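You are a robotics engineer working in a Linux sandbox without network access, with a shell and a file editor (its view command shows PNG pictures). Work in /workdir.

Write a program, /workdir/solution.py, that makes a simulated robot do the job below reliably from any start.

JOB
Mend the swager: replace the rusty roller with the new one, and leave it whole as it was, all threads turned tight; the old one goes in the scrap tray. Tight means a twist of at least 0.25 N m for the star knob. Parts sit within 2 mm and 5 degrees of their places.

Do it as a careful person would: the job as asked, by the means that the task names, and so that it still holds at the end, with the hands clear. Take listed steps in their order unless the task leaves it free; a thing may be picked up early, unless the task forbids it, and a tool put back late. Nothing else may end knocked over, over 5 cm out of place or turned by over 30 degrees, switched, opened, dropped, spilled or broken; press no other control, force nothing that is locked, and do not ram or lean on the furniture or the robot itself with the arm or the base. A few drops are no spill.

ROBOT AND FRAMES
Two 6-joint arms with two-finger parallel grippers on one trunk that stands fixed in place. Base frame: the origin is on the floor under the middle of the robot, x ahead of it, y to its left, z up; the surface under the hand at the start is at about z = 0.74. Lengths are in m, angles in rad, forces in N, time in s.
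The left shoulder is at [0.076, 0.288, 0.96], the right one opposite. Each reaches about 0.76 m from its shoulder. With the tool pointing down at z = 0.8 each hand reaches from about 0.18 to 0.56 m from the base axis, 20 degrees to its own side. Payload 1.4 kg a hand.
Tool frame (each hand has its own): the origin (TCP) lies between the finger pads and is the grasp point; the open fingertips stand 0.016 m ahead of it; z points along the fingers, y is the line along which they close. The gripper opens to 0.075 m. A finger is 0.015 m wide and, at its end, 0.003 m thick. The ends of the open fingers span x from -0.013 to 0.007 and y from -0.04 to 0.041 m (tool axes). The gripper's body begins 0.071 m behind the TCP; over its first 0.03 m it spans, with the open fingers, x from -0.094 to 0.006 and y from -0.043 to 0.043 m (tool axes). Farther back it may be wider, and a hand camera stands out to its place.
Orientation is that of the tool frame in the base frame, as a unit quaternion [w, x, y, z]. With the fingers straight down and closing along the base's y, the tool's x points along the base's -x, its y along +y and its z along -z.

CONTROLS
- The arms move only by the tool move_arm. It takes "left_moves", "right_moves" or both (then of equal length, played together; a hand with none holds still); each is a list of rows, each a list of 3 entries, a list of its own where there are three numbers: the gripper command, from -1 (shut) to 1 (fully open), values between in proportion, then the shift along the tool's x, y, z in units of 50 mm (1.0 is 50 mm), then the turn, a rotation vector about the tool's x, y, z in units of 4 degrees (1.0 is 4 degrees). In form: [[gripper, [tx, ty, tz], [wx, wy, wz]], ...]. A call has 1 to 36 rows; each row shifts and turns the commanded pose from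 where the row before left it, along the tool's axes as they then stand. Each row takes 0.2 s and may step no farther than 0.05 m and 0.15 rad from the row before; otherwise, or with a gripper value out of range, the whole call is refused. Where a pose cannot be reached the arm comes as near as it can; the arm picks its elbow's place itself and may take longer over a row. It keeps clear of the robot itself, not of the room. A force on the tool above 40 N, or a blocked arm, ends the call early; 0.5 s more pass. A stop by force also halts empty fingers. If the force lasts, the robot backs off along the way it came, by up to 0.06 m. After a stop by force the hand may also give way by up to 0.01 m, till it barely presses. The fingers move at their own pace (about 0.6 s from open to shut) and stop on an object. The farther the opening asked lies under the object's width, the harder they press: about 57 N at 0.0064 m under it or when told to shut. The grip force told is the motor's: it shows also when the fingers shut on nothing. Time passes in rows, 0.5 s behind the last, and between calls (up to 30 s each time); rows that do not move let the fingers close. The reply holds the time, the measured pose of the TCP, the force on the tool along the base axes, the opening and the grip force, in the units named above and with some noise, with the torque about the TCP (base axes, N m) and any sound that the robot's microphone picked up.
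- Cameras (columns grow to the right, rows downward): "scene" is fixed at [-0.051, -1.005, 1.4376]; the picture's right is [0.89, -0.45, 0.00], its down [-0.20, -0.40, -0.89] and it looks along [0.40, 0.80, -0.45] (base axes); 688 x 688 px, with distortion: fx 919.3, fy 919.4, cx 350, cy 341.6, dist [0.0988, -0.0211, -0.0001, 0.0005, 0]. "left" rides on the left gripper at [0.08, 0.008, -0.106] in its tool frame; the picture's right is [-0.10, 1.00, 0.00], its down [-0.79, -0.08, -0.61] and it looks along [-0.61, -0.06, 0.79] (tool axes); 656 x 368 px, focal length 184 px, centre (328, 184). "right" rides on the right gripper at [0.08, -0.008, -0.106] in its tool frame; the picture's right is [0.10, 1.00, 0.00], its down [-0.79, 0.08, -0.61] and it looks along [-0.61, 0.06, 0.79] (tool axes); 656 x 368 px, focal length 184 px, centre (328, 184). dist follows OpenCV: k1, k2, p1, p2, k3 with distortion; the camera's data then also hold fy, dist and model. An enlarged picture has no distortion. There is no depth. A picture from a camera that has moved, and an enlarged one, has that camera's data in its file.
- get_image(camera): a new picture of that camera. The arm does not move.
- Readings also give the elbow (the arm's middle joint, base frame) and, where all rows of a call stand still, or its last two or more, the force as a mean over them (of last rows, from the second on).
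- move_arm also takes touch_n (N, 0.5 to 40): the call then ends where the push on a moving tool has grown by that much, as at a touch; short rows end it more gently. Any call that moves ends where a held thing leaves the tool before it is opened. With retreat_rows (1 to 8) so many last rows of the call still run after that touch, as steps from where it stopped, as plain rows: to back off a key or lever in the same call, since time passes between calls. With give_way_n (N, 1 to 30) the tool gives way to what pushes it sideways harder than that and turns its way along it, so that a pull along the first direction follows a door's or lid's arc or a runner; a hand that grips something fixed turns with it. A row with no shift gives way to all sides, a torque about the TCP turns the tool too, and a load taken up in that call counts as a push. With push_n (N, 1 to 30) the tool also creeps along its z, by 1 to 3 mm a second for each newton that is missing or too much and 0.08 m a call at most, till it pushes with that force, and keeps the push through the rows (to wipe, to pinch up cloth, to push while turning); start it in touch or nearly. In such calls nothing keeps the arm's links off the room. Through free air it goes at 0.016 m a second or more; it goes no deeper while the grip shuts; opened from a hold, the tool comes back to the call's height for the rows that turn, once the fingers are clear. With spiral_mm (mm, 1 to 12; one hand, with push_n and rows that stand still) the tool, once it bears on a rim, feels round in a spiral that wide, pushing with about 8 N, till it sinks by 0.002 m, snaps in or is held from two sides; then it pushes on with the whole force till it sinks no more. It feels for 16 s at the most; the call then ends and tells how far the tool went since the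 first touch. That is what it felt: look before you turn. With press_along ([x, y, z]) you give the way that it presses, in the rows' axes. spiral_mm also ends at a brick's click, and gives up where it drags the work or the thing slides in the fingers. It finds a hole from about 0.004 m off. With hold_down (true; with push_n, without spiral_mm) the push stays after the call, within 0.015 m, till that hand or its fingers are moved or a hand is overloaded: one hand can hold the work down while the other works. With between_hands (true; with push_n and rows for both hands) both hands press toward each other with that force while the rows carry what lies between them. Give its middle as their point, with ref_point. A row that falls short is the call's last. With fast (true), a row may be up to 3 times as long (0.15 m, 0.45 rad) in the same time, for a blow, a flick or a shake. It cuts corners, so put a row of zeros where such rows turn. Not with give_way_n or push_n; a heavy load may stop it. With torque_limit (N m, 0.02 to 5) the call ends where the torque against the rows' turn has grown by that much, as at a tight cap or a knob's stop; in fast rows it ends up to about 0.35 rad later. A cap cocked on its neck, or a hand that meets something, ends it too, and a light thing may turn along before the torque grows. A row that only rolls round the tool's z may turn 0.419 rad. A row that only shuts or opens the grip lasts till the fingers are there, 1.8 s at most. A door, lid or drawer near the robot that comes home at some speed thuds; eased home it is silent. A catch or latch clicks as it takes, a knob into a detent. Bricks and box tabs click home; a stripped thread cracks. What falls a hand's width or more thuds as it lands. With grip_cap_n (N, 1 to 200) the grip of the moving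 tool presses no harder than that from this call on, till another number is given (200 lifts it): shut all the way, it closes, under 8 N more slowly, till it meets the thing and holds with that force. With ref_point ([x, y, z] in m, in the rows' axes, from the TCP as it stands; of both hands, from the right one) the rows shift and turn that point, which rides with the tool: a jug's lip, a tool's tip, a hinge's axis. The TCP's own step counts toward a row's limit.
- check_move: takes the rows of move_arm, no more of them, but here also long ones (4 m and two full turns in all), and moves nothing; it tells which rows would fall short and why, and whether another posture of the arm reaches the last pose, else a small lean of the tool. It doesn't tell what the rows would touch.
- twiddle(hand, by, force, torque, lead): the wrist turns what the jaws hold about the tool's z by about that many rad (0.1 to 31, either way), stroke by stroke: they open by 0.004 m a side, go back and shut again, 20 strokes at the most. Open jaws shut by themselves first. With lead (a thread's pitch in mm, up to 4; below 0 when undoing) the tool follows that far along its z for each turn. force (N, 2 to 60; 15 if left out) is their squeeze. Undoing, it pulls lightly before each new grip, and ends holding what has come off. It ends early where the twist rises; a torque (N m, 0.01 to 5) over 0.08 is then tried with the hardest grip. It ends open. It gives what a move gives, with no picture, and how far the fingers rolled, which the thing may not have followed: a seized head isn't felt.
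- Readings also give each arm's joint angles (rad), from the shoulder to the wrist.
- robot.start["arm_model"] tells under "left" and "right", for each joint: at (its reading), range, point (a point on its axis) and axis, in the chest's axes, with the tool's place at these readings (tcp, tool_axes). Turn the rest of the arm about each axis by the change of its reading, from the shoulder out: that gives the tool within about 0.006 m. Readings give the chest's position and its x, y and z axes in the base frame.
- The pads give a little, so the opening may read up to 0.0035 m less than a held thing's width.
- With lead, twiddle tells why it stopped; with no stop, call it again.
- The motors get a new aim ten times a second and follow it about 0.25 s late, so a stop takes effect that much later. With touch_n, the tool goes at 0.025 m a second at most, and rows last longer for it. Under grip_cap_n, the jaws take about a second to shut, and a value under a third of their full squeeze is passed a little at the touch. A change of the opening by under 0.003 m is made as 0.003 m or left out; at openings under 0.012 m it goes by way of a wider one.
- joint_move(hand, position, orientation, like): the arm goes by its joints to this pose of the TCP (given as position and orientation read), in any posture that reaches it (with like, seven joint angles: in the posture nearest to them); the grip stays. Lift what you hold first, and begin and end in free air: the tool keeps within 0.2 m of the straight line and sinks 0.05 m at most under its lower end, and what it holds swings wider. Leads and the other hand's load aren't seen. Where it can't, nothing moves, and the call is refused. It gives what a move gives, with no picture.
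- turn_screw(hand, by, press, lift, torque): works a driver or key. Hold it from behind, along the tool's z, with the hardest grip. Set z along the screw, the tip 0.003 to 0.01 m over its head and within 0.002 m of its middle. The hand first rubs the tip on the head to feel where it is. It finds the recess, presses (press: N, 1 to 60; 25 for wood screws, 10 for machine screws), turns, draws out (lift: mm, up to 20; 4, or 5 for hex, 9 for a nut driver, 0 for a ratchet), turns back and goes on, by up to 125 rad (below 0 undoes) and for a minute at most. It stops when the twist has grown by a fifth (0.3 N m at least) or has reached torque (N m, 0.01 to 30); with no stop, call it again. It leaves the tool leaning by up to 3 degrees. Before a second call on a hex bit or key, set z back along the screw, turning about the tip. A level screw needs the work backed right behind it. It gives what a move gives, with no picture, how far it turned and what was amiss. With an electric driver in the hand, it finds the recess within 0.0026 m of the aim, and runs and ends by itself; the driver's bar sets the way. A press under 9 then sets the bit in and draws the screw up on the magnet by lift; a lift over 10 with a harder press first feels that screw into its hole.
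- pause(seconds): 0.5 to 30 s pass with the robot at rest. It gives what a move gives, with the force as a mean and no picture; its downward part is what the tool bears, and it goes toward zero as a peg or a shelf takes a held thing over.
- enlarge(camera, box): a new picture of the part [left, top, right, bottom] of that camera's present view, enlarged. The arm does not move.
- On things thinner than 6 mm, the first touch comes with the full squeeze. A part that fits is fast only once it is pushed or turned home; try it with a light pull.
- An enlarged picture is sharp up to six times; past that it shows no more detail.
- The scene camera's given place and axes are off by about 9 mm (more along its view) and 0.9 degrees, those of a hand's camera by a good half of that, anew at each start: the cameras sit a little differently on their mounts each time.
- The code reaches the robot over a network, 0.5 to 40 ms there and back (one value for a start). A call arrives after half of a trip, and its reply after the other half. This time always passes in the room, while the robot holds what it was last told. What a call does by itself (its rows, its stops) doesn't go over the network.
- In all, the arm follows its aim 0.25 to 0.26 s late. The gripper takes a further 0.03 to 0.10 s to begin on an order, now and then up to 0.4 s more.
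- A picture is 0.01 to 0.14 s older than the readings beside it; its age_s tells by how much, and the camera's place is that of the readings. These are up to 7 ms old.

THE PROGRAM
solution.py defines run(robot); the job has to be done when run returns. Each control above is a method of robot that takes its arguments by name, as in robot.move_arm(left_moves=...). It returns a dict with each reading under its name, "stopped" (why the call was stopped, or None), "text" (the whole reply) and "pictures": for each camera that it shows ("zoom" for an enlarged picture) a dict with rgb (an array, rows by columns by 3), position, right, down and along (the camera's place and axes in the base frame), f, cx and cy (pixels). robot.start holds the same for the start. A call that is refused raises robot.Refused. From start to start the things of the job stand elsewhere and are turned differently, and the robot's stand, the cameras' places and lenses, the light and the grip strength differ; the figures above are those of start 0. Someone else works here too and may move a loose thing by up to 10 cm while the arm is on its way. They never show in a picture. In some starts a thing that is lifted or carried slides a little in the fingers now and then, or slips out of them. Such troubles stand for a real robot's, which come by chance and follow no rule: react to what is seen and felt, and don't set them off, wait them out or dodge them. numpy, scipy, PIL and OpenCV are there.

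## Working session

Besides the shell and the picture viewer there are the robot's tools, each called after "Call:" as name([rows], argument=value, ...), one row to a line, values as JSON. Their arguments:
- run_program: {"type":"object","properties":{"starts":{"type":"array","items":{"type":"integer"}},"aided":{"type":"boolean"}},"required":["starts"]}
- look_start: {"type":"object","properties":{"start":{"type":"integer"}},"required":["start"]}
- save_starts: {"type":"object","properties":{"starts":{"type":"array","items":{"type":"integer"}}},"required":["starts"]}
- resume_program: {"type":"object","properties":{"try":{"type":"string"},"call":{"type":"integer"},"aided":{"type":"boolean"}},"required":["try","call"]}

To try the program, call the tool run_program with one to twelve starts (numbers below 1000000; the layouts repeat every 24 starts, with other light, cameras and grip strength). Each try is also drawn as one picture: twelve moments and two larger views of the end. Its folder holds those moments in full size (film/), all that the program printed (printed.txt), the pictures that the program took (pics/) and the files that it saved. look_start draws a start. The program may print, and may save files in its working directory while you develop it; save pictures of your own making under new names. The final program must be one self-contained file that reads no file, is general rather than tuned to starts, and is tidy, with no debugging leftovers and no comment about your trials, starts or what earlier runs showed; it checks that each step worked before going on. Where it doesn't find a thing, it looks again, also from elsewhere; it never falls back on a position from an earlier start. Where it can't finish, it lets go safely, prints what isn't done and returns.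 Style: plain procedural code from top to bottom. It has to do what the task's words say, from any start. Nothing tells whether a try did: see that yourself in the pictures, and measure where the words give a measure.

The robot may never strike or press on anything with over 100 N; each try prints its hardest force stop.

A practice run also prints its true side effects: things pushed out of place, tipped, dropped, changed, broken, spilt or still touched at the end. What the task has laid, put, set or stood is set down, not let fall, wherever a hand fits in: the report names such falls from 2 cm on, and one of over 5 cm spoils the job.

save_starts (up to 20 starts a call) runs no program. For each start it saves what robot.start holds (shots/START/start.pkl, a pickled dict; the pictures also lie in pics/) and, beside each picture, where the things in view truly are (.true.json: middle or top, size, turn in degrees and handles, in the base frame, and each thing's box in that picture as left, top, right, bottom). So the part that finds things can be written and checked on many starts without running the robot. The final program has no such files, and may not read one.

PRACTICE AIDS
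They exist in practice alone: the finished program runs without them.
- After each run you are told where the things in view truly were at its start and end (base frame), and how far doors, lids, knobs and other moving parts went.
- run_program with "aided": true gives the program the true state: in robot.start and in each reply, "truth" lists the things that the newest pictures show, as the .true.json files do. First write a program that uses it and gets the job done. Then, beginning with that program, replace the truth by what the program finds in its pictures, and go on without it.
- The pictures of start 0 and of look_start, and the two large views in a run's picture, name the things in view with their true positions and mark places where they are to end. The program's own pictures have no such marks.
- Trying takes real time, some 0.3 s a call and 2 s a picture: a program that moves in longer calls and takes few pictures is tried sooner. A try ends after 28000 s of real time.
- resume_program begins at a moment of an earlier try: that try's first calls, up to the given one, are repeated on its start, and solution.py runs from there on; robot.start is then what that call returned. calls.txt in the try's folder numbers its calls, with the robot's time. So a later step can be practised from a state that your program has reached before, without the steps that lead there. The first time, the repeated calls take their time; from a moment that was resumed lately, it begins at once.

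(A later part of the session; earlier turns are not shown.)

```bash
cd /workdir && cat src/35_plan.py src/40_vision.py
```

```text
# ---------------------------------------------------------------- planning

CELL = 0.0025
MAP_ORIGIN = np.array([-0.7, -0.9])
MAP_SIZE = np.array([480, 720])
STAND = np.array(box((-0.3, 0.172), (-0.44, 0.44), [0.86]))
TILT_LIMITS = (-0.68, 0.8)
DETOUR_COST = 2.0
STROKE = 2 * np.pi / 3


def corners_of(name, place):
    return apply(place, np.vstack([piece["corners"] for piece in SHAPES[name]]))


def fill(shape, step):
    """Points all over and throughout a shape."""
    points = []
    for piece in shape:
        low, high = piece["corners"].min(0), piece["corners"].max(0)
        grid = np.array(box(*[np.linspace(a, b, int((b - a) / step) + 2) for a, b in zip(low, high)]))
        inside = (grid @ piece["planes"][:, :3].T + piece["planes"][:, 3] < 1e-6).all(1)
        points += [grid[inside], piece["corners"]]
    return np.vstack(points)


FILLED = {name: fill(shape, 0.007) for name, shape in SHAPES.items()}
HAND_BODY = fill([solid(box((12, -98), (-60, 60), (-67, -100)), "black"),
                  solid(box((0, 80), (-16, 16), (-110, -140)), "black"),
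                  solid(box((72, 116), (-30, 30), (-100, -145)), "black")], 0.01)


def hand_points(opening):
    apart = np.array([0, opening / 2, 0])
    return np.vstack([FILLED["finger+"] + apart, FILLED["finger-"] - apart, HAND_BODY])


def cells(points):
    return np.clip(((points[:, :2] - MAP_ORIGIN) / CELL).astype(np.int32), 0, MAP_SIZE - 1)


def height_map(margin, without=None):
    """The height of whatever stands at each spot of the bench or within the margin of it."""
    blocks = [apply(place, piece["corners"]) for name, place in things.items() if name != without
              for piece in SHAPES[name]]
    blocks.append(apply(robot_frame(arms["left"]), STAND))
    heights = np.zeros(MAP_SIZE[::-1], np.float32)
    for corners in sorted(blocks, key=lambda corners: corners[:, 2].max()):
        cv2.fillConvexPoly(heights, cv2.convexHull(cells(corners)), float(corners[:, 2].max()))
    width = 2 * int(margin / CELL) + 1
    return cv2.dilate(heights, cv2.getStructuringElement(cv2.MORPH_ELLIPSE, (width, width)))


def headroom(heights, points):
    """How far the lowest of these points stays above what lies under it."""
    columns, rows = cells(points).T
    return (points[:, 2] - heights[rows, columns]).min()


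def strain(arm, tool):
    """How awkward a pose is for the arm: a nearly stretched elbow trembles. Infinite if out of reach."""
    target = inverse(robot_frame(arm)) @ tool
    swing = heading(target[:3, 3] - arm["points"][0])
    roll = wrapped(hand_angles(target)[1] - swing)
    seed = [-arm["sign"] * swing, 0.5, 1.4, 0.9, np.pi / 2, arm["sign"] * roll]
    joints = joints_for(arm, target, seed, chain, 8) if abs(roll) < 1.85 else None
    if joints is None or joints[2] < 0.6 or np.abs(joints - arm["range"].T).min() < 0.1:
        return np.inf
    return 4 * max(0, 1.2 - joints[2]) ** 2 + max(0, joints[2] - 2.2) ** 2 + 0.12 * roll ** 2


def grasp_at(name, tilt):
    """A part's pose in the tool's frame when it is held with this tilt of the hand."""
    return inverse(hand_pose(PARTS[name]["grip"] + [0, 0, 0.004 * abs(np.sin(tilt))], 0, tilt))


def opening_for(name):
    return 0 if name in BY_THE_BORE else PARTS[name]["width"] + 0.016


def headings(name, place):
    """The headings from which a part at this place looks the same."""
    period = PARTS[name]["period"] or np.pi / 12
    return wrapped(heading(place[:, 0]) + np.arange(0, 2 * np.pi - 0.01, period))


def on_post(place):
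    x, y, z = place[:3, 3]
    return z > 0.03 and abs(y) < 0.1 and np.hypot(x, wrapped(y, POST_SPACING)) < 0.005


def clear_height(name, place):
    """How far a part has to rise from a place to come free."""
    return max(PARTS[name]["top"] - place[2, 3], 0) + 0.01 if on_post(place) else 0.02


def best_pose(arm, name, grasp, place, maps):
    """The cost and the tool pose of the easiest way to hold a part at a place with this grasp."""
    points, best = hand_points(opening_for(name)), (np.inf, None)
    threaded = name == "knob" and name in mounted
    for yaw in headings(name, place):
        tool = yawed(place[:3, 3], yaw) @ inverse(grasp)
        if abs(wrapped(yaw - bearing(arm, place[:3, 3]))) > (0.6 if threaded else 1.8):
            continue
        if (tool @ arm["mount"])[2, 3] < 0.028:
            break
        hand = np.maximum(apply(tool, points), [-1, -1, 0])
        touching = [headroom(heights, hand) < -0.001 for heights in maps]
        if not touching[0]:
            cost = 0.5 * touching[1] + 0.25 * touching[2] + strain(arm, raised(tool, clear_height(name, place)))
            if cost < best[0] and strain(arm, tool) < np.inf:
                best = cost, tool
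    if threaded:
        ends = [yawed([0, 0, 0.125], bearing(arm, np.zeros(3)) + way * STROKE / 2) for way in (1, -1)]
        return best[0] + sum(strain(arm, end @ inverse(grasp)) for end in ends), best[1]
    return best


def maps_for(name):
    return [height_map(margin, name) for margin in (0.003, 0.008, 0.016)]


def righting(form, grasp):
    """The cost and the hand's tilt for setting a fallen part down so that it comes upright.

    An upturned one is brought onto its side first. Where the hand cannot lean far enough the
    other way, it keeps its tilt, and the part is only laid in a better place.
    """
    upward = np.c_[grasp[:3, 2], (grasp @ FALLEN[form]["attitude"])[:3, 2]]
    lying, upright = np.arctan2(-upward[0], -upward[2])
    if part_of(form) != "knob":
        upright = wrapped(upright, np.pi)
    tilt = np.clip(upright, *TILT_LIMITS)
    shortfall = min(abs(upright - lying), np.pi / 2) - abs(tilt - lying)
    return (2 * shortfall, tilt) if shortfall < 0.3 else (DETOUR_COST, lying)


def tilts_for(name):
    """The tilts of the hand with which a part may be taken, each with its cost."""
    if name in BY_THE_BORE:
        return [(0, 0.3), (0.1, 0.2), (0.2, 0.4)]
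    if name in FALLEN:
        return sorted((0.3 * tilt ** 2, tilt) for tilt in np.linspace(*TILT_LIMITS, 16))
    return sorted((3 * (tilt - 0.35) ** 2, tilt) for tilt in np.arange(0.2, 0.95, 0.1))


def plan(name, source, goal=None):
    """The cost, arm and tool pose of the easiest way to take a part so that it can go to a goal."""
    maps, best = maps_for(name), (np.inf, None, None)
    for leaning, tilt in tilts_for(name):
        for side in arms:
            grasp, cost = grasp_at(name, tilt), leaning + 0.3 * (side == "right")
            if cost < best[0]:
                taking, tool = best_pose(arms[side], name, grasp, source, maps)
                cost += taking
            if cost < best[0] and name in FALLEN:
                cost += righting(name, inverse(tool) @ source)[0]
            if cost < best[0] and goal is not None:
                cost += best_pose(arms[side], name, grasp, goal, maps)[0]
            if cost < best[0]:
                best = cost, arms[side], tool
    return best


def parking_places(arm, name, goal):
    """Free places on the bench in front of the leaflet.

    The rollers only change hands and go near their goal; other parts leave that room free.
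    A fallen part may rock or roll when it is let go, so it keeps away from the bench's edges.
    """
    free = cv2.distanceTransform((height_map(0, name) == 0).astype(np.uint8), cv2.DIST_L2, 5) * CELL
    offsets = (1.3, -1.3) if name in FALLEN else (0, -0.5, 0.5, -1, 1, -1.5, 1.5) if name == "bar" else (0,)
    rated = []
    for spot in np.array(box(np.arange(-0.2, 0.021, 0.02), np.arange(-0.48, 0.481, 0.02), [0])):
        sideways = abs(spot[1] - robot_frame(arm)[1, 3])
        rating = norm(spot - goal[:3, 3]) if "roller" in name else -sideways
        if name in FALLEN:
            rating = norm(spot - [-0.08, 0.24 * arm["sign"], 0])
        for offset in offsets:
            place = yawed(spot, bearing(arm, spot) + offset)
            points = apply(place, FILLED[name][::3])
            columns, rows = cells(points).T
            room = free[rows, columns].min()
            if room > 0.026 and -0.225 < points[:, 0].min() and points[:, 0].max() < 0.06 and (
                    np.abs(points[:, 1]).max() < 0.5 and sideways < 0.47):
                rated.append((rating + 3 * max(0, 0.04 - room) + 0.02 * abs(offset), len(rated), place))
    return [place for _, _, place in sorted(rated)]


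def footing(arm):
    """Where the bench is to be, in the tool's frame, when the held part is set down."""
    name = arm["held"]
    if name not in FALLEN:
        return arm["grasp"]
    hand = hand_pose(np.zeros(3), 0, righting(name, arm["grasp"])[1])
    return inverse(raised(hand, -corners_of(name, hand @ arm["grasp"])[:, 2].min()))


def serves(name, place, goal):
    """Whether a part that is left at this place can be taken further from there."""
    if name in FALLEN:
        return place[2, 2] < 0.95 or plan(name, place)[0] < DETOUR_COST
    return plan(name, place, goal)[0] < np.inf


def parking_pose(arm, goal):
    """A tool pose that stands the held part on the bench where it can be fetched for its goal."""
    name, grasp = arm["held"], footing(arm)
    maps, places = maps_for(name), parking_places(arm, name, goal)
    for limit in (0.25, 1.5):
        for place in places:
            cost, tool = best_pose(arm, name, grasp, place, maps)
            if cost < limit and serves(name, tool @ arm["grasp"], goal):
                return tool
    raise Trouble("there is no room on the bench for the " + name)


def travel(arm, target):
    """Takes the hand to a pose in free air, arching over whatever stands in the way."""
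    arm["aim"] = arm["joints"]
    start = aimed_pose(arm)
    ends = np.array([np.r_[tip, wrapped(yaw), tilt] for tip, yaw, tilt in map(hand_angles, (start, target))])
    count = int(max(norm(ends[1, :3] - ends[0, :3]) / 0.03, np.abs(ends[1, 3:] - ends[0, 3:]).max() / 0.12)) + 2
    path = [hand_pose(stage[:3], *stage[3:]) for stage in np.linspace(*ends, count)]
    points = hand_points(arm["width"])
    if arm["held"]:
        points = np.vstack([points, apply(arm["grasp"], FILLED[arm["held"]])])
    heights = np.maximum(height_map(0.015), 0.03)
    lifts = np.array([max(0.012 - headroom(heights, apply(tool, points)), 0) for tool in path])
    lifts = np.minimum(np.maximum.accumulate(lifts), np.maximum.accumulate(lifts[::-1])[::-1])
    lifts = np.maximum(lifts, np.maximum(np.r_[lifts[1:], 0], np.r_[0, lifts[:-1]]))
    path = [raised(tool, lift) for tool, lift in zip(path, lifts)]
    if follow(arm, line(start, path[0], 0.02) + path[1:] + line(path[-1], target, 0.015)):
        raise Trouble("the %s hand met something on its way" % arm["side"])


# ---------------------------------------------------------------- seeing

def project(view, points):
    return points[..., :2] / points[..., 2:] * view["f"] + view["centre"]


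def rays(view, pixels):
    return np.c_[(pixels - view["centre"]) / view["f"], np.ones(len(pixels))]


def solids_in(view):
    return [(name, piece, place) for name, place in view["poses"].items() for piece in SHAPES[name]]


def cast(solids, directions):
    """For each ray from the camera: the depth and the index (or -1) of the first solid it meets."""
    depth, first = np.full(len(directions), np.inf), np.full(len(directions), -1)
    lengths = (directions ** 2).sum(1)
    for index, (_, piece, place) in enumerate(solids):
        middle = apply(place, piece["middle"])
        near = np.nonzero(middle @ middle - (directions @ middle) ** 2 / lengths < piece["radius"] ** 2)[0]
        normals = piece["planes"][:, :3] @ place[:3, :3].T
        slant = directions[near] @ normals.T + 1e-12
        crossing = (normals @ place[:3, 3] - piece["planes"][:, 3]) / slant
        enter = np.where(slant < 0, crossing, -np.inf).max(1)
        hit = (enter < np.where(slant > 0, crossing, np.inf).min(1)) & (enter > 0) & (enter < depth[near])
        depth[near[hit]], first[near[hit]] = enter[hit], index
    return depth, first


def sketch(view, step):
    """A coarse drawing of the expected view: its pixels, and the name and colour seen at each."""
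    height, width = view["rgb"].shape[:2]
    pixels = np.dstack(np.meshgrid(np.arange(step // 2, width, step), np.arange(step // 2, height, step)))
    solids = solids_in(view)
    first = cast(solids, rays(view, pixels.reshape(-1, 2)))[1].reshape(pixels.shape[:2])
    return (pixels, np.array([name for name, _, _ in solids] + [""])[first],
            np.array([piece["colour"] for _, piece, _ in solids] + [0])[first])


def on_level(view, pixels, height):
    """Where the rays through these pixels meet a level plane."""
    directions = rays(view, pixels) @ view["eye"][:3, :3].T
    reach = (height - view["eye"][2, 3]) / np.minimum(directions[:, 2], -1e-3)
    return view["eye"][:3, 3] + directions * reach[:, None]


def likeness(features, colour):
    """How well pixels fit a colour, from 0 to 1."""
    inside = np.minimum(features - RANGES[colour, :, 0], RANGES[colour, :, 1] - features)
    return np.clip(inside / 0.1 + 0.5, 0, 1).min(-1)


def balance(view):
    """Expresses the picture's colours relative to the bare bench in it."""
    smooth = cv2.GaussianBlur(view["rgb"].astype(np.float32), (0, 0), 0.8)
    pixels, names, _ = sketch(view, 8)
    samples = smooth[pixels[..., 1], pixels[..., 0]].reshape(-1, 3)
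    grey = (np.ptp(samples, axis=1) < 0.25 * samples.max(1)) & (samples.max(1) > 30)
    near = norm(on_level(view, pixels.reshape(-1, 2), 0) - view["eye"][:3, 3], axis=1) < 0.45
    bench = grey & near & (names.ravel() == "")
    usable = next((samples[chosen] for chosen in (bench, grey) if chosen.sum() > 40), samples[:, [1, 1, 1]])
    view["smooth"] = smooth / np.maximum(np.median(usable, axis=0), 1)
    red, green, blue = cv2.split(view["smooth"] + np.float32(0.04))
    view["features"] = np.dstack([np.log(red / green), np.log(green / blue),
                                  np.maximum(red, np.maximum(green, blue))])


def expect(view, arm):
    """Fills in where the camera should see each thing."""
    tool = inverse(arm["mount"])
    view["eye"] = tool_pose(arm) @ arm["mount"]
    view["poses"] = {name: inverse(view["eye"]) @ place for name, place in things.items()}
    view["poses"].update({"finger+": tool @ pose([0, arm["width"] / 2, 0]), "palm": tool,
                          "finger-": tool @ pose([0, -arm["width"] / 2, 0])})
    if arm["held"]:
        view["poses"][arm["held"]] = tool @ arm["grasp"]


def photograph(arm, points=None, margin=12):
    """A picture from the hand's camera, enlarged to take in the given points."""
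    size = arm["lens"]["size"]
    if points is None:
        picture = arm["robot"].get_image(camera=arm["side"])["pictures"][arm["side"]]
    else:
        ahead = apply(inverse(tool_pose(arm) @ arm["mount"]), points)
        ahead[:, 2] = np.maximum(ahead[:, 2], 0.02)
        pixels = project(arm["lens"], ahead)
        low, high = np.clip(pixels.min(0) - margin, 0, size), np.clip(pixels.max(0) + margin, 0, size)
        span = size * np.clip(((high - low) / size).max(), 0.2, 0.99)
        corner = np.clip((low + high - span) / 2, 0, size - span)
        frame = [int(value) for value in np.r_[corner, corner + span]]
        picture = arm["robot"].enlarge(camera=arm["side"], box=frame)["pictures"]["zoom"]
    view = {"rgb": picture["rgb"], "f": picture["f"], "centre": np.array([picture["cx"], picture["cy"]]) - 0.5}
    expect(view, arm)
    balance(view)
    return view


def outline(view, names):
    """Points along the visible outlines of these things, with outward normals and colours."""
    solids, size, found = solids_in(view), np.array(view["rgb"].shape[1::-1]), [np.zeros((0, 6))]
    for index, (name, piece, place) in enumerate(solids):
        if name not in names or HUES[piece["colour"]] == "steel":
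            continue
        facing = piece["sides"] @ inverse(place)[:, 3] > 0
        ends = apply(place, piece["corners"])[piece["edges"][facing[:, 0] != facing[:, 1]]]
        ends = ends[(ends[:, :, 2] > 0.02).all(1)]
        lengths = norm(project(view, ends[:, 1]) - project(view, ends[:, 0]), axis=1)
        along = np.arange(2, lengths.sum(), 4.0)
        edge = np.searchsorted(np.cumsum(lengths), along)
        share = ((np.cumsum(lengths)[edge] - along) / lengths[edge])[:, None]
        first, second = ends[edge, 0], ends[edge, 1]
        share = share * second[:, 2:] / (share * second[:, 2:] + (1 - share) * first[:, 2:])
        across = np.cross(first, second)
        across *= -np.sign(across @ apply(place, piece["middle"]))[:, None]
        normals = across[:, :2] / norm(across[:, :2], axis=1)[:, None]
        found.append(np.c_[share * first + (1 - share) * second, normals, np.full(len(edge), index)])
    found = np.vstack(found)
    pixels = project(view, found[:, :3])
    found = found[((pixels > 4) & (pixels < size - 5)).all(1)]
    pixels, normals, index = project(view, found[:, :3]), found[:, 3:5], found[:, 5].astype(int)
    colours = np.array([piece["colour"] for _, piece, _ in solids] + [0])
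    inner = cast(solids, rays(view, pixels - 0.4 * normals))[1]
    depth, outer = cast(solids, rays(view, pixels + 2.0 * normals))
    seen = (inner == index) & (depth > found[:, 2] - 0.004) & (colours[inner] != colours[outer])
    return {"points": found[seen, :3], "pixels": pixels[seen], "normals": normals[seen],
            "names": np.array([name for name, _, _ in solids])[index[seen]],
            "inner": colours[inner[seen]], "outer": colours[outer[seen]]}


def find_edges(view, marks, reach):
    """For each outline point: the offset along its normal to the likeliest edge, and a rating.

    A glossy thing turns grey toward its outline, so its colour also counts a little way in.
    """
    steps = np.arange(-reach - 9, reach + 4)
    spots = (marks["pixels"][:, None] + steps[:, None] * marks["normals"][:, None]).astype(np.float32)
    profile = cv2.remap(view["smooth"], spots, None, cv2.INTER_CUBIC, borderMode=cv2.BORDER_REPLICATE)
    features = cv2.remap(view["features"], spots, None, cv2.INTER_NEAREST, borderMode=cv2.BORDER_REPLICATE)
    inner, outer = (likeness(features, marks[side][:, None]) for side in ("inner", "outer"))
    at = np.arange(2 * reach + 1) + 9
    before, here, after = (norm(profile[:, at + k + 1] - profile[:, at + k - 1], axis=2) for k in (-1, 0, 1))
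    within = np.maximum(0.5 * (inner[:, at - 3] + inner[:, at - 2]), 0.25 * (inner[:, at - 9] + inner[:, at - 6]))
    beyond = (inner[:, at + 2] + inner[:, at + 3]) / 2
    backdrop = (outer[:, at + 2] + outer[:, at + 3]) / 2
    change = within - beyond * (1 - 0.7 * backdrop)
    rating = ((here >= before) & (here > after)) * np.clip(change, 0, 1) * (0.5 + 0.5 * backdrop)
    rating = rating * here / (here + 0.12)
    best = (rating * np.exp(-(steps[at] / reach) ** 2)).argmax(1)
    before, here, after, rating = (values[np.arange(len(best)), best] for values in (before, here, after, rating))
    fraction = 0.5 * (before - after) / np.minimum(before - 2 * here + after, -1e-6)
    return steps[at][best] + np.clip(fraction, -0.5, 0.5), rating


def fit(view, groups, reaches=(10, 6, 4, 3, 2)):
    """Moves things in the view until their outlines lie on the picture's edges.

    Each group is (names, spread): its things move together, in the axes of the first of them,
    by about the spread (three shifts and three turns). Returns, for each point of the outlines,
    whether it was found and how it moves with the first group; and the information gained on
    that group's pose.
    """
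    names = {name for members, _ in groups for name in members}
    prior = 1 / np.concatenate([spread for _, spread in groups]) ** 2
    total = np.zeros(len(prior))
    for reach in reaches:
        marks = outline(view, names)
        if len(marks["points"]) < 8:
            return np.zeros(1, bool), np.zeros((1, 6)), np.zeros((6, 6))
        offsets, rating = find_edges(view, marks, reach)
        points, normals = marks["points"], marks["normals"]
        push = view["f"] / points[:, 2:] * np.c_[normals, -(normals * points[:, :2]).sum(1) / points[:, 2]]
        slope = []
        for members, _ in groups:
            frame = view["poses"][members[0]]
            both = np.c_[push @ frame[:3, :3], np.cross(points - frame[:3, 3], push) @ frame[:3, :3]]
            slope.append(both * np.isin(marks["names"], members)[:, None])
        slope, step = np.hstack(slope), np.zeros(len(prior))
        for width in (0.6, 0.4, 0.25, 0.25, 0.25):
            weight = rating / (1 + ((offsets - slope @ step) / (width * reach)) ** 2)
            firmness = slope.T @ (slope * weight[:, None]) + np.diag(prior)
            step = np.linalg.solve(firmness, slope.T @ (weight * offsets) - prior * total)
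        total += step
        for (members, _), six in zip(groups, step.reshape(-1, 6)):
            frame = view["poses"][members[0]]
            change = frame @ twist(six) @ inverse(frame)
            view["poses"].update({name: change @ view["poses"][name] for name in members})
    found = (rating > 0.1) & (np.abs(offsets - slope @ step) < 1.3)
    return found, slope[:, :6], inverse(inverse(firmness)[:6, :6]) - np.diag(prior[:6])


def slide_onto(view, names, span):
    """Shifts these things across the view, by up to span pixels, to where their colours are."""
    step = 6
    pixels, seen, colours = sketch(view, step)
    features, border, match = view["features"][pixels[..., 1], pixels[..., 0]], span // step + 1, 0
    for colour in np.unique(colours[np.isin(seen, names)]):
        if HUES[colour] not in ("steel", "white"):
            wanted = np.isin(seen, names) & (colours == colour)
            hue = HUES.index("black") if HUES[colour] == "dark" else colour
            picture = (likeness(features, hue) - 0.3) * (wanted | (colours != colour))
            picture = np.pad(picture, border).astype(np.float32)
            match = match + cv2.matchTemplate(picture, wanted.astype(np.float32), cv2.TM_CCORR)
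    if np.ndim(match):
        shift = (np.array(np.unravel_index(match.argmax(), match.shape))[::-1] - border) * step
        depth = np.mean([apply(view["poses"][name], SHAPES[name][0]["middle"])[2] for name in names])
        change = pose(np.r_[shift * depth / view["f"], 0])
        view["poses"].update({name: change @ view["poses"][name] for name in names})


def spread(across, up, tip, spin):
    """A spread for fit, from millimetres and degrees."""
    return np.r_[np.array([across, across, up]) / 1000, np.radians([tip, tip, spin])] + 1e-6


def patches(view, colour, smallest, unexplained=None):
    """The pixels of each patch of a colour, the largest first."""
    mask = likeness(view["features"], HUES.index(colour)) > 0.5
    if unexplained is not None:
        mask &= unexplained
    mask = cv2.morphologyEx(mask.astype(np.uint8), cv2.MORPH_OPEN, np.ones((2, 2), np.uint8))
    _, labels, stats, _ = cv2.connectedComponentsWithStats(cv2.dilate(mask, np.ones((5, 5), np.uint8)))
    found = [np.argwhere((labels == k) & (mask > 0))[:, ::-1]
             for k in 1 + np.argsort(-stats[1:, cv2.CC_STAT_AREA])[:8]]
    return [pixels for pixels in found if len(pixels) >= smallest]


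def long_axis(points):
    return heading(np.linalg.eigh(np.cov(points[:, :2].T))[1][:, 1])
```

```bash
cd /workdir && cat src/50_survey.py
```

```text
# ---------------------------------------------------------------- getting the bearings

# Hand poses (x, y, z, yaw, tilt) that overlook the bench; the first is where an idle hand waits.
LOOKOUTS = [(0.27, 0.40, 1.0, 0.0, 0.1), (0.30, 0.14, 1.0, -0.35, 0.3), (0.44, 0.30, 1.0, -0.6, 0.3),
            (0.44, 0.08, 0.99, -0.3, 0.5)]
COLOUR_OF = {name: HUES[shape[0]["colour"]] for name, shape in SHAPES.items()}
TELLTALE = {**COLOUR_OF, "knob": "deep red", "tray": "deep red", "spacer": "black", "disc": "bright white",
            "collar": "orange", "new roller": "yellow"}
TELLTALE.update({form: TELLTALE[part_of(form)] for form in FALLEN})
FIT_TURNS = {"knob": (0, 0.35, -0.35), "tray": (0, 0.3, -0.3, 0.6, -0.6, 1, -1, 1.57),
             **{form: sorted(np.arange(-7, 9) * np.pi / 8, key=abs)
                for form in FALLEN if PARTS[form]["period"]}}


def assembly(side):
    """Where the swager's parts sit when the rusty roller is on this side (+1 or -1)."""
    y = side * POST_SPACING
    return {"black roller": pose([0, -y, 0.040]), "far collar": pose([0, -y, 0.064]),
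            "rusty roller": pose([0, y, 0.040]), "collar": pose([0, y, 0.064]),
            "disc": pose([0, 0, 0.040]), "spacer": pose([0, 0, 0.083]),
            "bar": yawed([0, 0, 0.0978], np.pi / 2), "knob": pose([0, 0, 0.1078])}


def robot_pose(arm, x, y, z, yaw, tilt):
    """A hand pose given in the robot's frame, mirrored for the right arm."""
    return robot_frame(arm) @ hand_pose(np.array([x, arm["sign"] * y, z]), arm["sign"] * yaw, tilt)


def fit_fingers(view, width):
    """The tool's pose as the camera sees it, and the share of the fingers' outline that agrees."""
    tips = [((name,), np.array([1e-6, 2e-4, 1e-6, 1e-6, 1e-6, 1e-6])) for name in GRIPPER[:2]]
    expected, best = dict(view["poses"]), (0.0, None)
    for shift in box((0, -0.008, 0.008), (0, -0.008, 0.008), (0, -0.008, 0.008)):
        view["poses"].update({name: pose(shift) @ expected[name] for name in GRIPPER})
        slide_onto(view, GRIPPER[:2], 30)
        view["poses"]["palm"] = view["poses"]["finger+"] @ pose([0, -width / 2, 0])
        found = fit(view, [(GRIPPER[::-1], spread(8, 8, 0.25, 0.25))] + tips, (28, 24, 16, 10, 6, 4, 3, 2))[0]
        if found.mean() > best[0]:
            best = found.mean(), view["poses"]["palm"]
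        if best[0] > 0.85:
            break
    return best


def calibrate_camera(arm):
    """Finds the camera's place on the hand from its view of the fingers."""
    for x, y in ((0.27, 0.30), (0.28, 0.38), (0.27, 0.22)):
        go(arm, robot_pose(arm, x, y, 0.92, 0.1, -0.1), 0.04)
        view = photograph(arm, apply(tool_pose(arm), [[0, -0.06, -0.02], [0, 0.06, -0.02], [0, 0, 0.03]]), 20)
        share, tool = fit_fingers(view, arm["width"])
        if share > 0.68:
            arm["mount"] = inverse(tool)
            return
    raise Trouble("the %s camera does not see its fingers" % arm["side"])


def sight_swager(arm, view, rough=False):
    """Measures the hand's true pose against the swager and corrects the arm's errors."""
    fixed = ["base"] + sorted(mounted - {"knob"})
    groups = [(fixed, spread(30, 30, 6, 6) if rough else spread(4, 4, 1.5, 1.5))]
    groups += [([name], spread(0.4, 0.15, 0.1, 0.3)) for name in fixed[1:]]
    if rough:
        slide_onto(view, ["base"] + list(mounted), 60)
    found, _, firmness = fit(view, groups, (20, 14, 10, 6, 4, 3, 2) if rough else (10, 6, 4, 3, 2))
    if found.mean() < 0.55 or len(found) < 40:
        expect(view, arm)
        return not rough and sight_swager(arm, view, True)
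    tool = inverse(view["poses"]["base"]) @ inverse(arm["mount"])
    lever = -np.eye(6)
    lever[:3, 3:] = np.cross(np.eye(3), tool[:3, 3]).T
    blur = np.diag(spread(0.15, 0.15, 0.05, 0.05) ** 2)
    weight = 0.3 * lever.T @ firmness @ lever
    learn_errors(arm, tool, np.linalg.solve(np.eye(6) + weight @ blur, weight))
    expect(view, arm)
    return True


def sight(arm):
    if not sight_swager(arm, photograph(arm, swager_corners())):
        raise Trouble("the swager is not to be made out")


def swager_corners():
    return np.array(mirrored([(56, 40, 10), (30, 112, 10), (16, 96, 110), (20, 20, 135)])) / 1000


def find_swager(arm):
    """Finds the swager by its blue base and yellow bar, and ties the arm to the swager's frame."""
    for y, yaw in ((0.14, -0.35), (0.05, -0.6), (0.25, 0.0)):
        go(arm, robot_pose(arm, 0.29, y, 1.0, yaw, 0.3), 0.04)
        known = dict(things)
        things.clear()
        view = photograph(arm)
        things.update(known)
        blue = [on_level(view, pixels, 0.025).mean(0) for pixels in patches(view, "blue", 150)]
        for pixels in patches(view, "yellow", 150):
            bar = on_level(view, pixels, 0.105)
            yaw = wrapped(long_axis(bar) - np.pi / 2, np.pi)
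            along = bar[:, :2] @ [-np.sin(yaw), np.cos(yaw)]
            middle = np.median(bar, axis=0) + np.array([-np.sin(yaw), np.cos(yaw), 0]) * (
                np.percentile(along, [1, 99]).mean() - np.median(along))
            if np.ptp(along) < 0.13 or not any(norm((middle - b)[:2]) < 0.09 for b in blue):
                continue
            before = arm["errors"].copy()
            arm["errors"][:6] = gap(np.eye(4), inverse(yawed(middle * [1, 1, 0], yaw)) @ twist(before[:6]))
            close = photograph(arm, swager_corners(), 25)
            if sight_swager(arm, close, True):
                return close
            arm["errors"] = before
    raise Trouble("the swager was not found")


def coverage(view, name, colour):
    """The share of a thing's painted pixels that have a colour, and their number.

    Where the thing should show bare steel, the colour counts against it.
    """
    pixels, names, colours = sketch(view, 4)
    chosen, painted = pixels[names == name], colours[names == name] != HUES.index("steel")
    fitting = likeness(view["features"][chosen[:, 1], chosen[:, 0]], HUES.index(colour))
    return max(fitting @ np.where(painted, 1, -1), 0) / max(painted.sum(), 1), painted.sum()


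def rest(arm):
    home = robot_pose(arm, *LOOKOUTS[0])
    if norm(gap(aimed_pose(arm), home)) > 0.05:
        travel(arm, home)


def partner(arm):
    return arms["right" if arm["side"] == "left" else "left"]


def give_room(arm):
    rest(partner(arm))


def measure(view, name, leeway, starts):
    """Fits one thing to the view from several starts and keeps the best; rates it from 0 to 1.

    The rating is the share of the outline that was found. For things with straight sides, it is
    cut where the missing part is what would pin them in one direction, as the bar's ends do.
    """
    best = (0.0, view["poses"][name])
    for start in starts:
        view["poses"][name] = start
        found, slope, _ = fit(view, [([name], leeway)], (28, 20, 14, 10, 6, 4, 3, 2))
        rating = found.mean() * (len(found) >= 35)
        if rating and name in ("bar", "tray"):
            across = slope[:, :2]
            pinned = inverse(across.T @ across + 1e-3 * np.eye(2)) @ across[found].T @ across[found]
            rating = min(rating, 1.6 * np.linalg.eigvals(pinned).real.min())
        if rating > best[0] + 0.03:
            best = rating, view["poses"][name]
        if best[0] > 0.8:
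            break
    view["poses"][name] = best[1]
    return best[0]


def variants(view, name, expected, doubt):
    """Poses to start a fit from: as expected, turned, and slid on the level to where its colour is.

    White is too like the bench for that, so a white thing is tried a little to each side.
    """
    eye, middle = view["eye"], SHAPES[name][0]["middle"]
    for yaw in FIT_TURNS.get(name, (0,)):
        place = expected @ yawed([0, 0, 0], yaw)
        yield inverse(eye) @ place
        view["poses"][name] = inverse(eye) @ place
        slide_onto(view, [name], int((0.02 + doubt) * view["f"] / max(view["poses"][name][2, 3], 0.05)))
        centre = apply(place, middle)
        shift = on_level(view, project(view, apply(view["poses"][name], [middle])), centre[2])[0] - centre
        yield inverse(eye) @ pose(shift) @ place
    if COLOUR_OF[name] == "white":
        for shift in ((1, 0, 0), (-1, 0, 0), (0, 1, 0), (0, -1, 0)):
            yield inverse(eye) @ pose(0.7 * doubt * np.array(shift)) @ expected


def recognise(view, name, doubt):
    """A rating and the place of a thing near where the view expects it; the rating is 0 if it isn't there."""
    expected = view["eye"] @ view["poses"][name]
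    if expected[2, 3] < 0.025:
        expected = at_height(expected, 0.002)
    leeway = spread(1000 * doubt, 1.5 + 200 * doubt, 0.5 + 40 * doubt, 15 * (name in FIT_TURNS or name == "bar"))
    rating = measure(view, name, leeway, variants(view, name, expected, doubt))
    rating *= 0.6 + 0.4 * coverage(view, name, COLOUR_OF[name])[0]
    seen = view["eye"] @ view["poses"][name]
    least = 0.72 if COLOUR_OF[name] == "dark" else 0.53  # a shadow can pass for a dark thing
    if rating < least or abs(seen[2, 3] - expected[2, 3]) > 0.01 + 0.4 * doubt:
        rating = 0.0
    return rating, yawed(seen[:3, 3], heading(seen[:, 0]))


def look_at(arm, name, guess, doubt=0.01):
    """Looks closely at where a thing should be; if it is there, notes its place and rates the fit."""
    before, things[name] = things.get(name), guess
    rating, seen = recognise(photograph(arm, corners_of(name, guess), 12 + 1200 * doubt), name, doubt)
    things[name] = seen if rating else before
    if things[name] is None:
        del things[name]
    return rating


def identify(arm, name, guess):
    """Looks whether a lost thing stands or lies near a guess; notes the form that fits best."""
    found = []
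    for form in [name] + [form for form in FALLEN if part_of(form) == name]:
        rating = look_at(arm, form, guess, 0.025)
        if rating:
            place = things.pop(form)
            found.append((rating / (1 + (place[2, 3] / 0.025) ** 2), form, place))
    if found:
        _, form, place = max(found, key=lambda entry: entry[0])
        things[form] = place
    return bool(found)


def guesses(view, name):
    """Places on the bench where patches of a thing's colour lie that nothing else accounts for."""
    if "drawn" not in view:
        view["drawn"] = sketch(view, 2)[1]
    alike = [other for other in view["poses"] if other != name and (
        TELLTALE[other] == TELLTALE[name] or other in mounted or other in GRIPPER)]
    known = cv2.resize(np.isin(view["drawn"], alike).astype(np.uint8), view["rgb"].shape[1::-1])
    size = np.ptp(corners_of(name, np.eye(4)), axis=0)
    found = []
    for pixels in patches(view, TELLTALE[name], 20, cv2.dilate(known, np.ones((7, 7), np.uint8)) == 0):
        points = on_level(view, pixels, size[2] / 2)
        (x, y), sides, angle = cv2.minAreaRect(points[:, :2].astype(np.float32))
        yaw = np.radians(angle + 90 * (sides[1] > sides[0]))
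        if -0.26 < x < 0.3 and abs(y) < 0.65 and 0.4 * size[0] < max(sides) < 1.5 * size[0] + 3 * size[2]:
            found.append((abs(np.log(max(sides) / size[0])), len(found), yawed([x, y, 0], yaw)))
    return [place for _, _, place in sorted(found)[:3]]


def scrapped():
    """Whether the rusty roller lies inside the tray."""
    known = {**lost, **things}
    if "rusty roller" not in known:
        return False
    return (np.abs((inverse(known["tray"]) @ known["rusty roller"])[:3, 3]) < (0.065, 0.05, 0.03)).all()


def review(arm):
    """Notes the new places of loose things near the hand that have been moved; tells if there are any."""
    view, changed = photograph(arm), False
    for name in ("new roller", *STACK) + (() if scrapped() else ("tray", "rusty roller")):
        if name in things and things[name][2, 3] < 0.025 and coverage(view, name, TELLTALE[name])[0] < 0.6:
            before = things[name]
            places = [guess for guess in guesses(view, name)
                      if 0.03 < apart(guess, before) < 0.14 and apart(guess, tool_pose(arm)) < 0.22]
            if any(look_at(arm, name, guess, 0.025) for guess in places):
                changed = changed or apart(things[name], before) > 0.02
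    return changed


def found_on_post(arm, name):
    """Looks whether a part that was lost near its post has stayed on it or dropped back onto it."""
    if name not in seats or apart(lost[name], seats[name]) > 0.04:
        return False
    if not sight_swager(arm, photograph(arm, swager_corners())):
        return False
    seat = seats[name]
    for height in (seat[2, 3], THREAD_START if name == "knob" else PARTS[name]["edge"]):
        if look_at(arm, name, at_height(seat, height), 0.005):
            highest = THREAD_START if name == "knob" else seat[2, 3]
            if apart(things[name], seat) < 0.004 and things[name][2, 3] < highest + 0.0035:
                mounted.add(name)
                things[name] = things[name] if name == "knob" else seat
            return True
    return False


def search(name):
    """Looks for a lost thing, from where the hands are and then from one lookout after another."""
    last = lost[name]
    for lookout in [None] + LOOKOUTS:
        for arm in sorted(arms.values(), key=lambda arm: apart(tool_pose(arm), last)):
            if lookout:
                give_room(arm)
                travel(arm, robot_pose(arm, *lookout))
            places = sorted(guesses(photograph(arm), name), key=lambda guess: apart(guess, last))
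            if found_on_post(arm, name) or any(identify(arm, name, guess) for guess in places):
                del lost[name]
                return
    raise Trouble("the %s was not found" % name)


def get_bearings():
    """Calibrates both hands, finds the swager and sees on which side its rusty roller is."""
    mounted.update(assembly(1))
    things.update(assembly(1), base=np.eye(4))
    for arm in arms.values():
        tool = tool_pose(arm)
        go(arm, at_height(tool, max(tool[2, 3], 0.19)), 0.04)
        calibrate_camera(arm)
    rust = {1: 0.0, -1: 0.0}
    for arm in (arms["right"], arms["left"]):
        view = find_swager(arm)
        rust[1] += np.prod(coverage(view, "rusty roller", "rust"))
        rust[-1] += np.prod(coverage(view, "black roller", "rust"))
        go(arm, robot_pose(arm, *LOOKOUTS[0]), 0.04)
    side = max(rust, key=rust.get)
    seats.update(assembly(side))
    things.update(seats)
    seats["new roller"] = seats["rusty roller"]
    lost.update({"tray": pose([0, -side, 0]), "new roller": pose([0, side, 0])})
```

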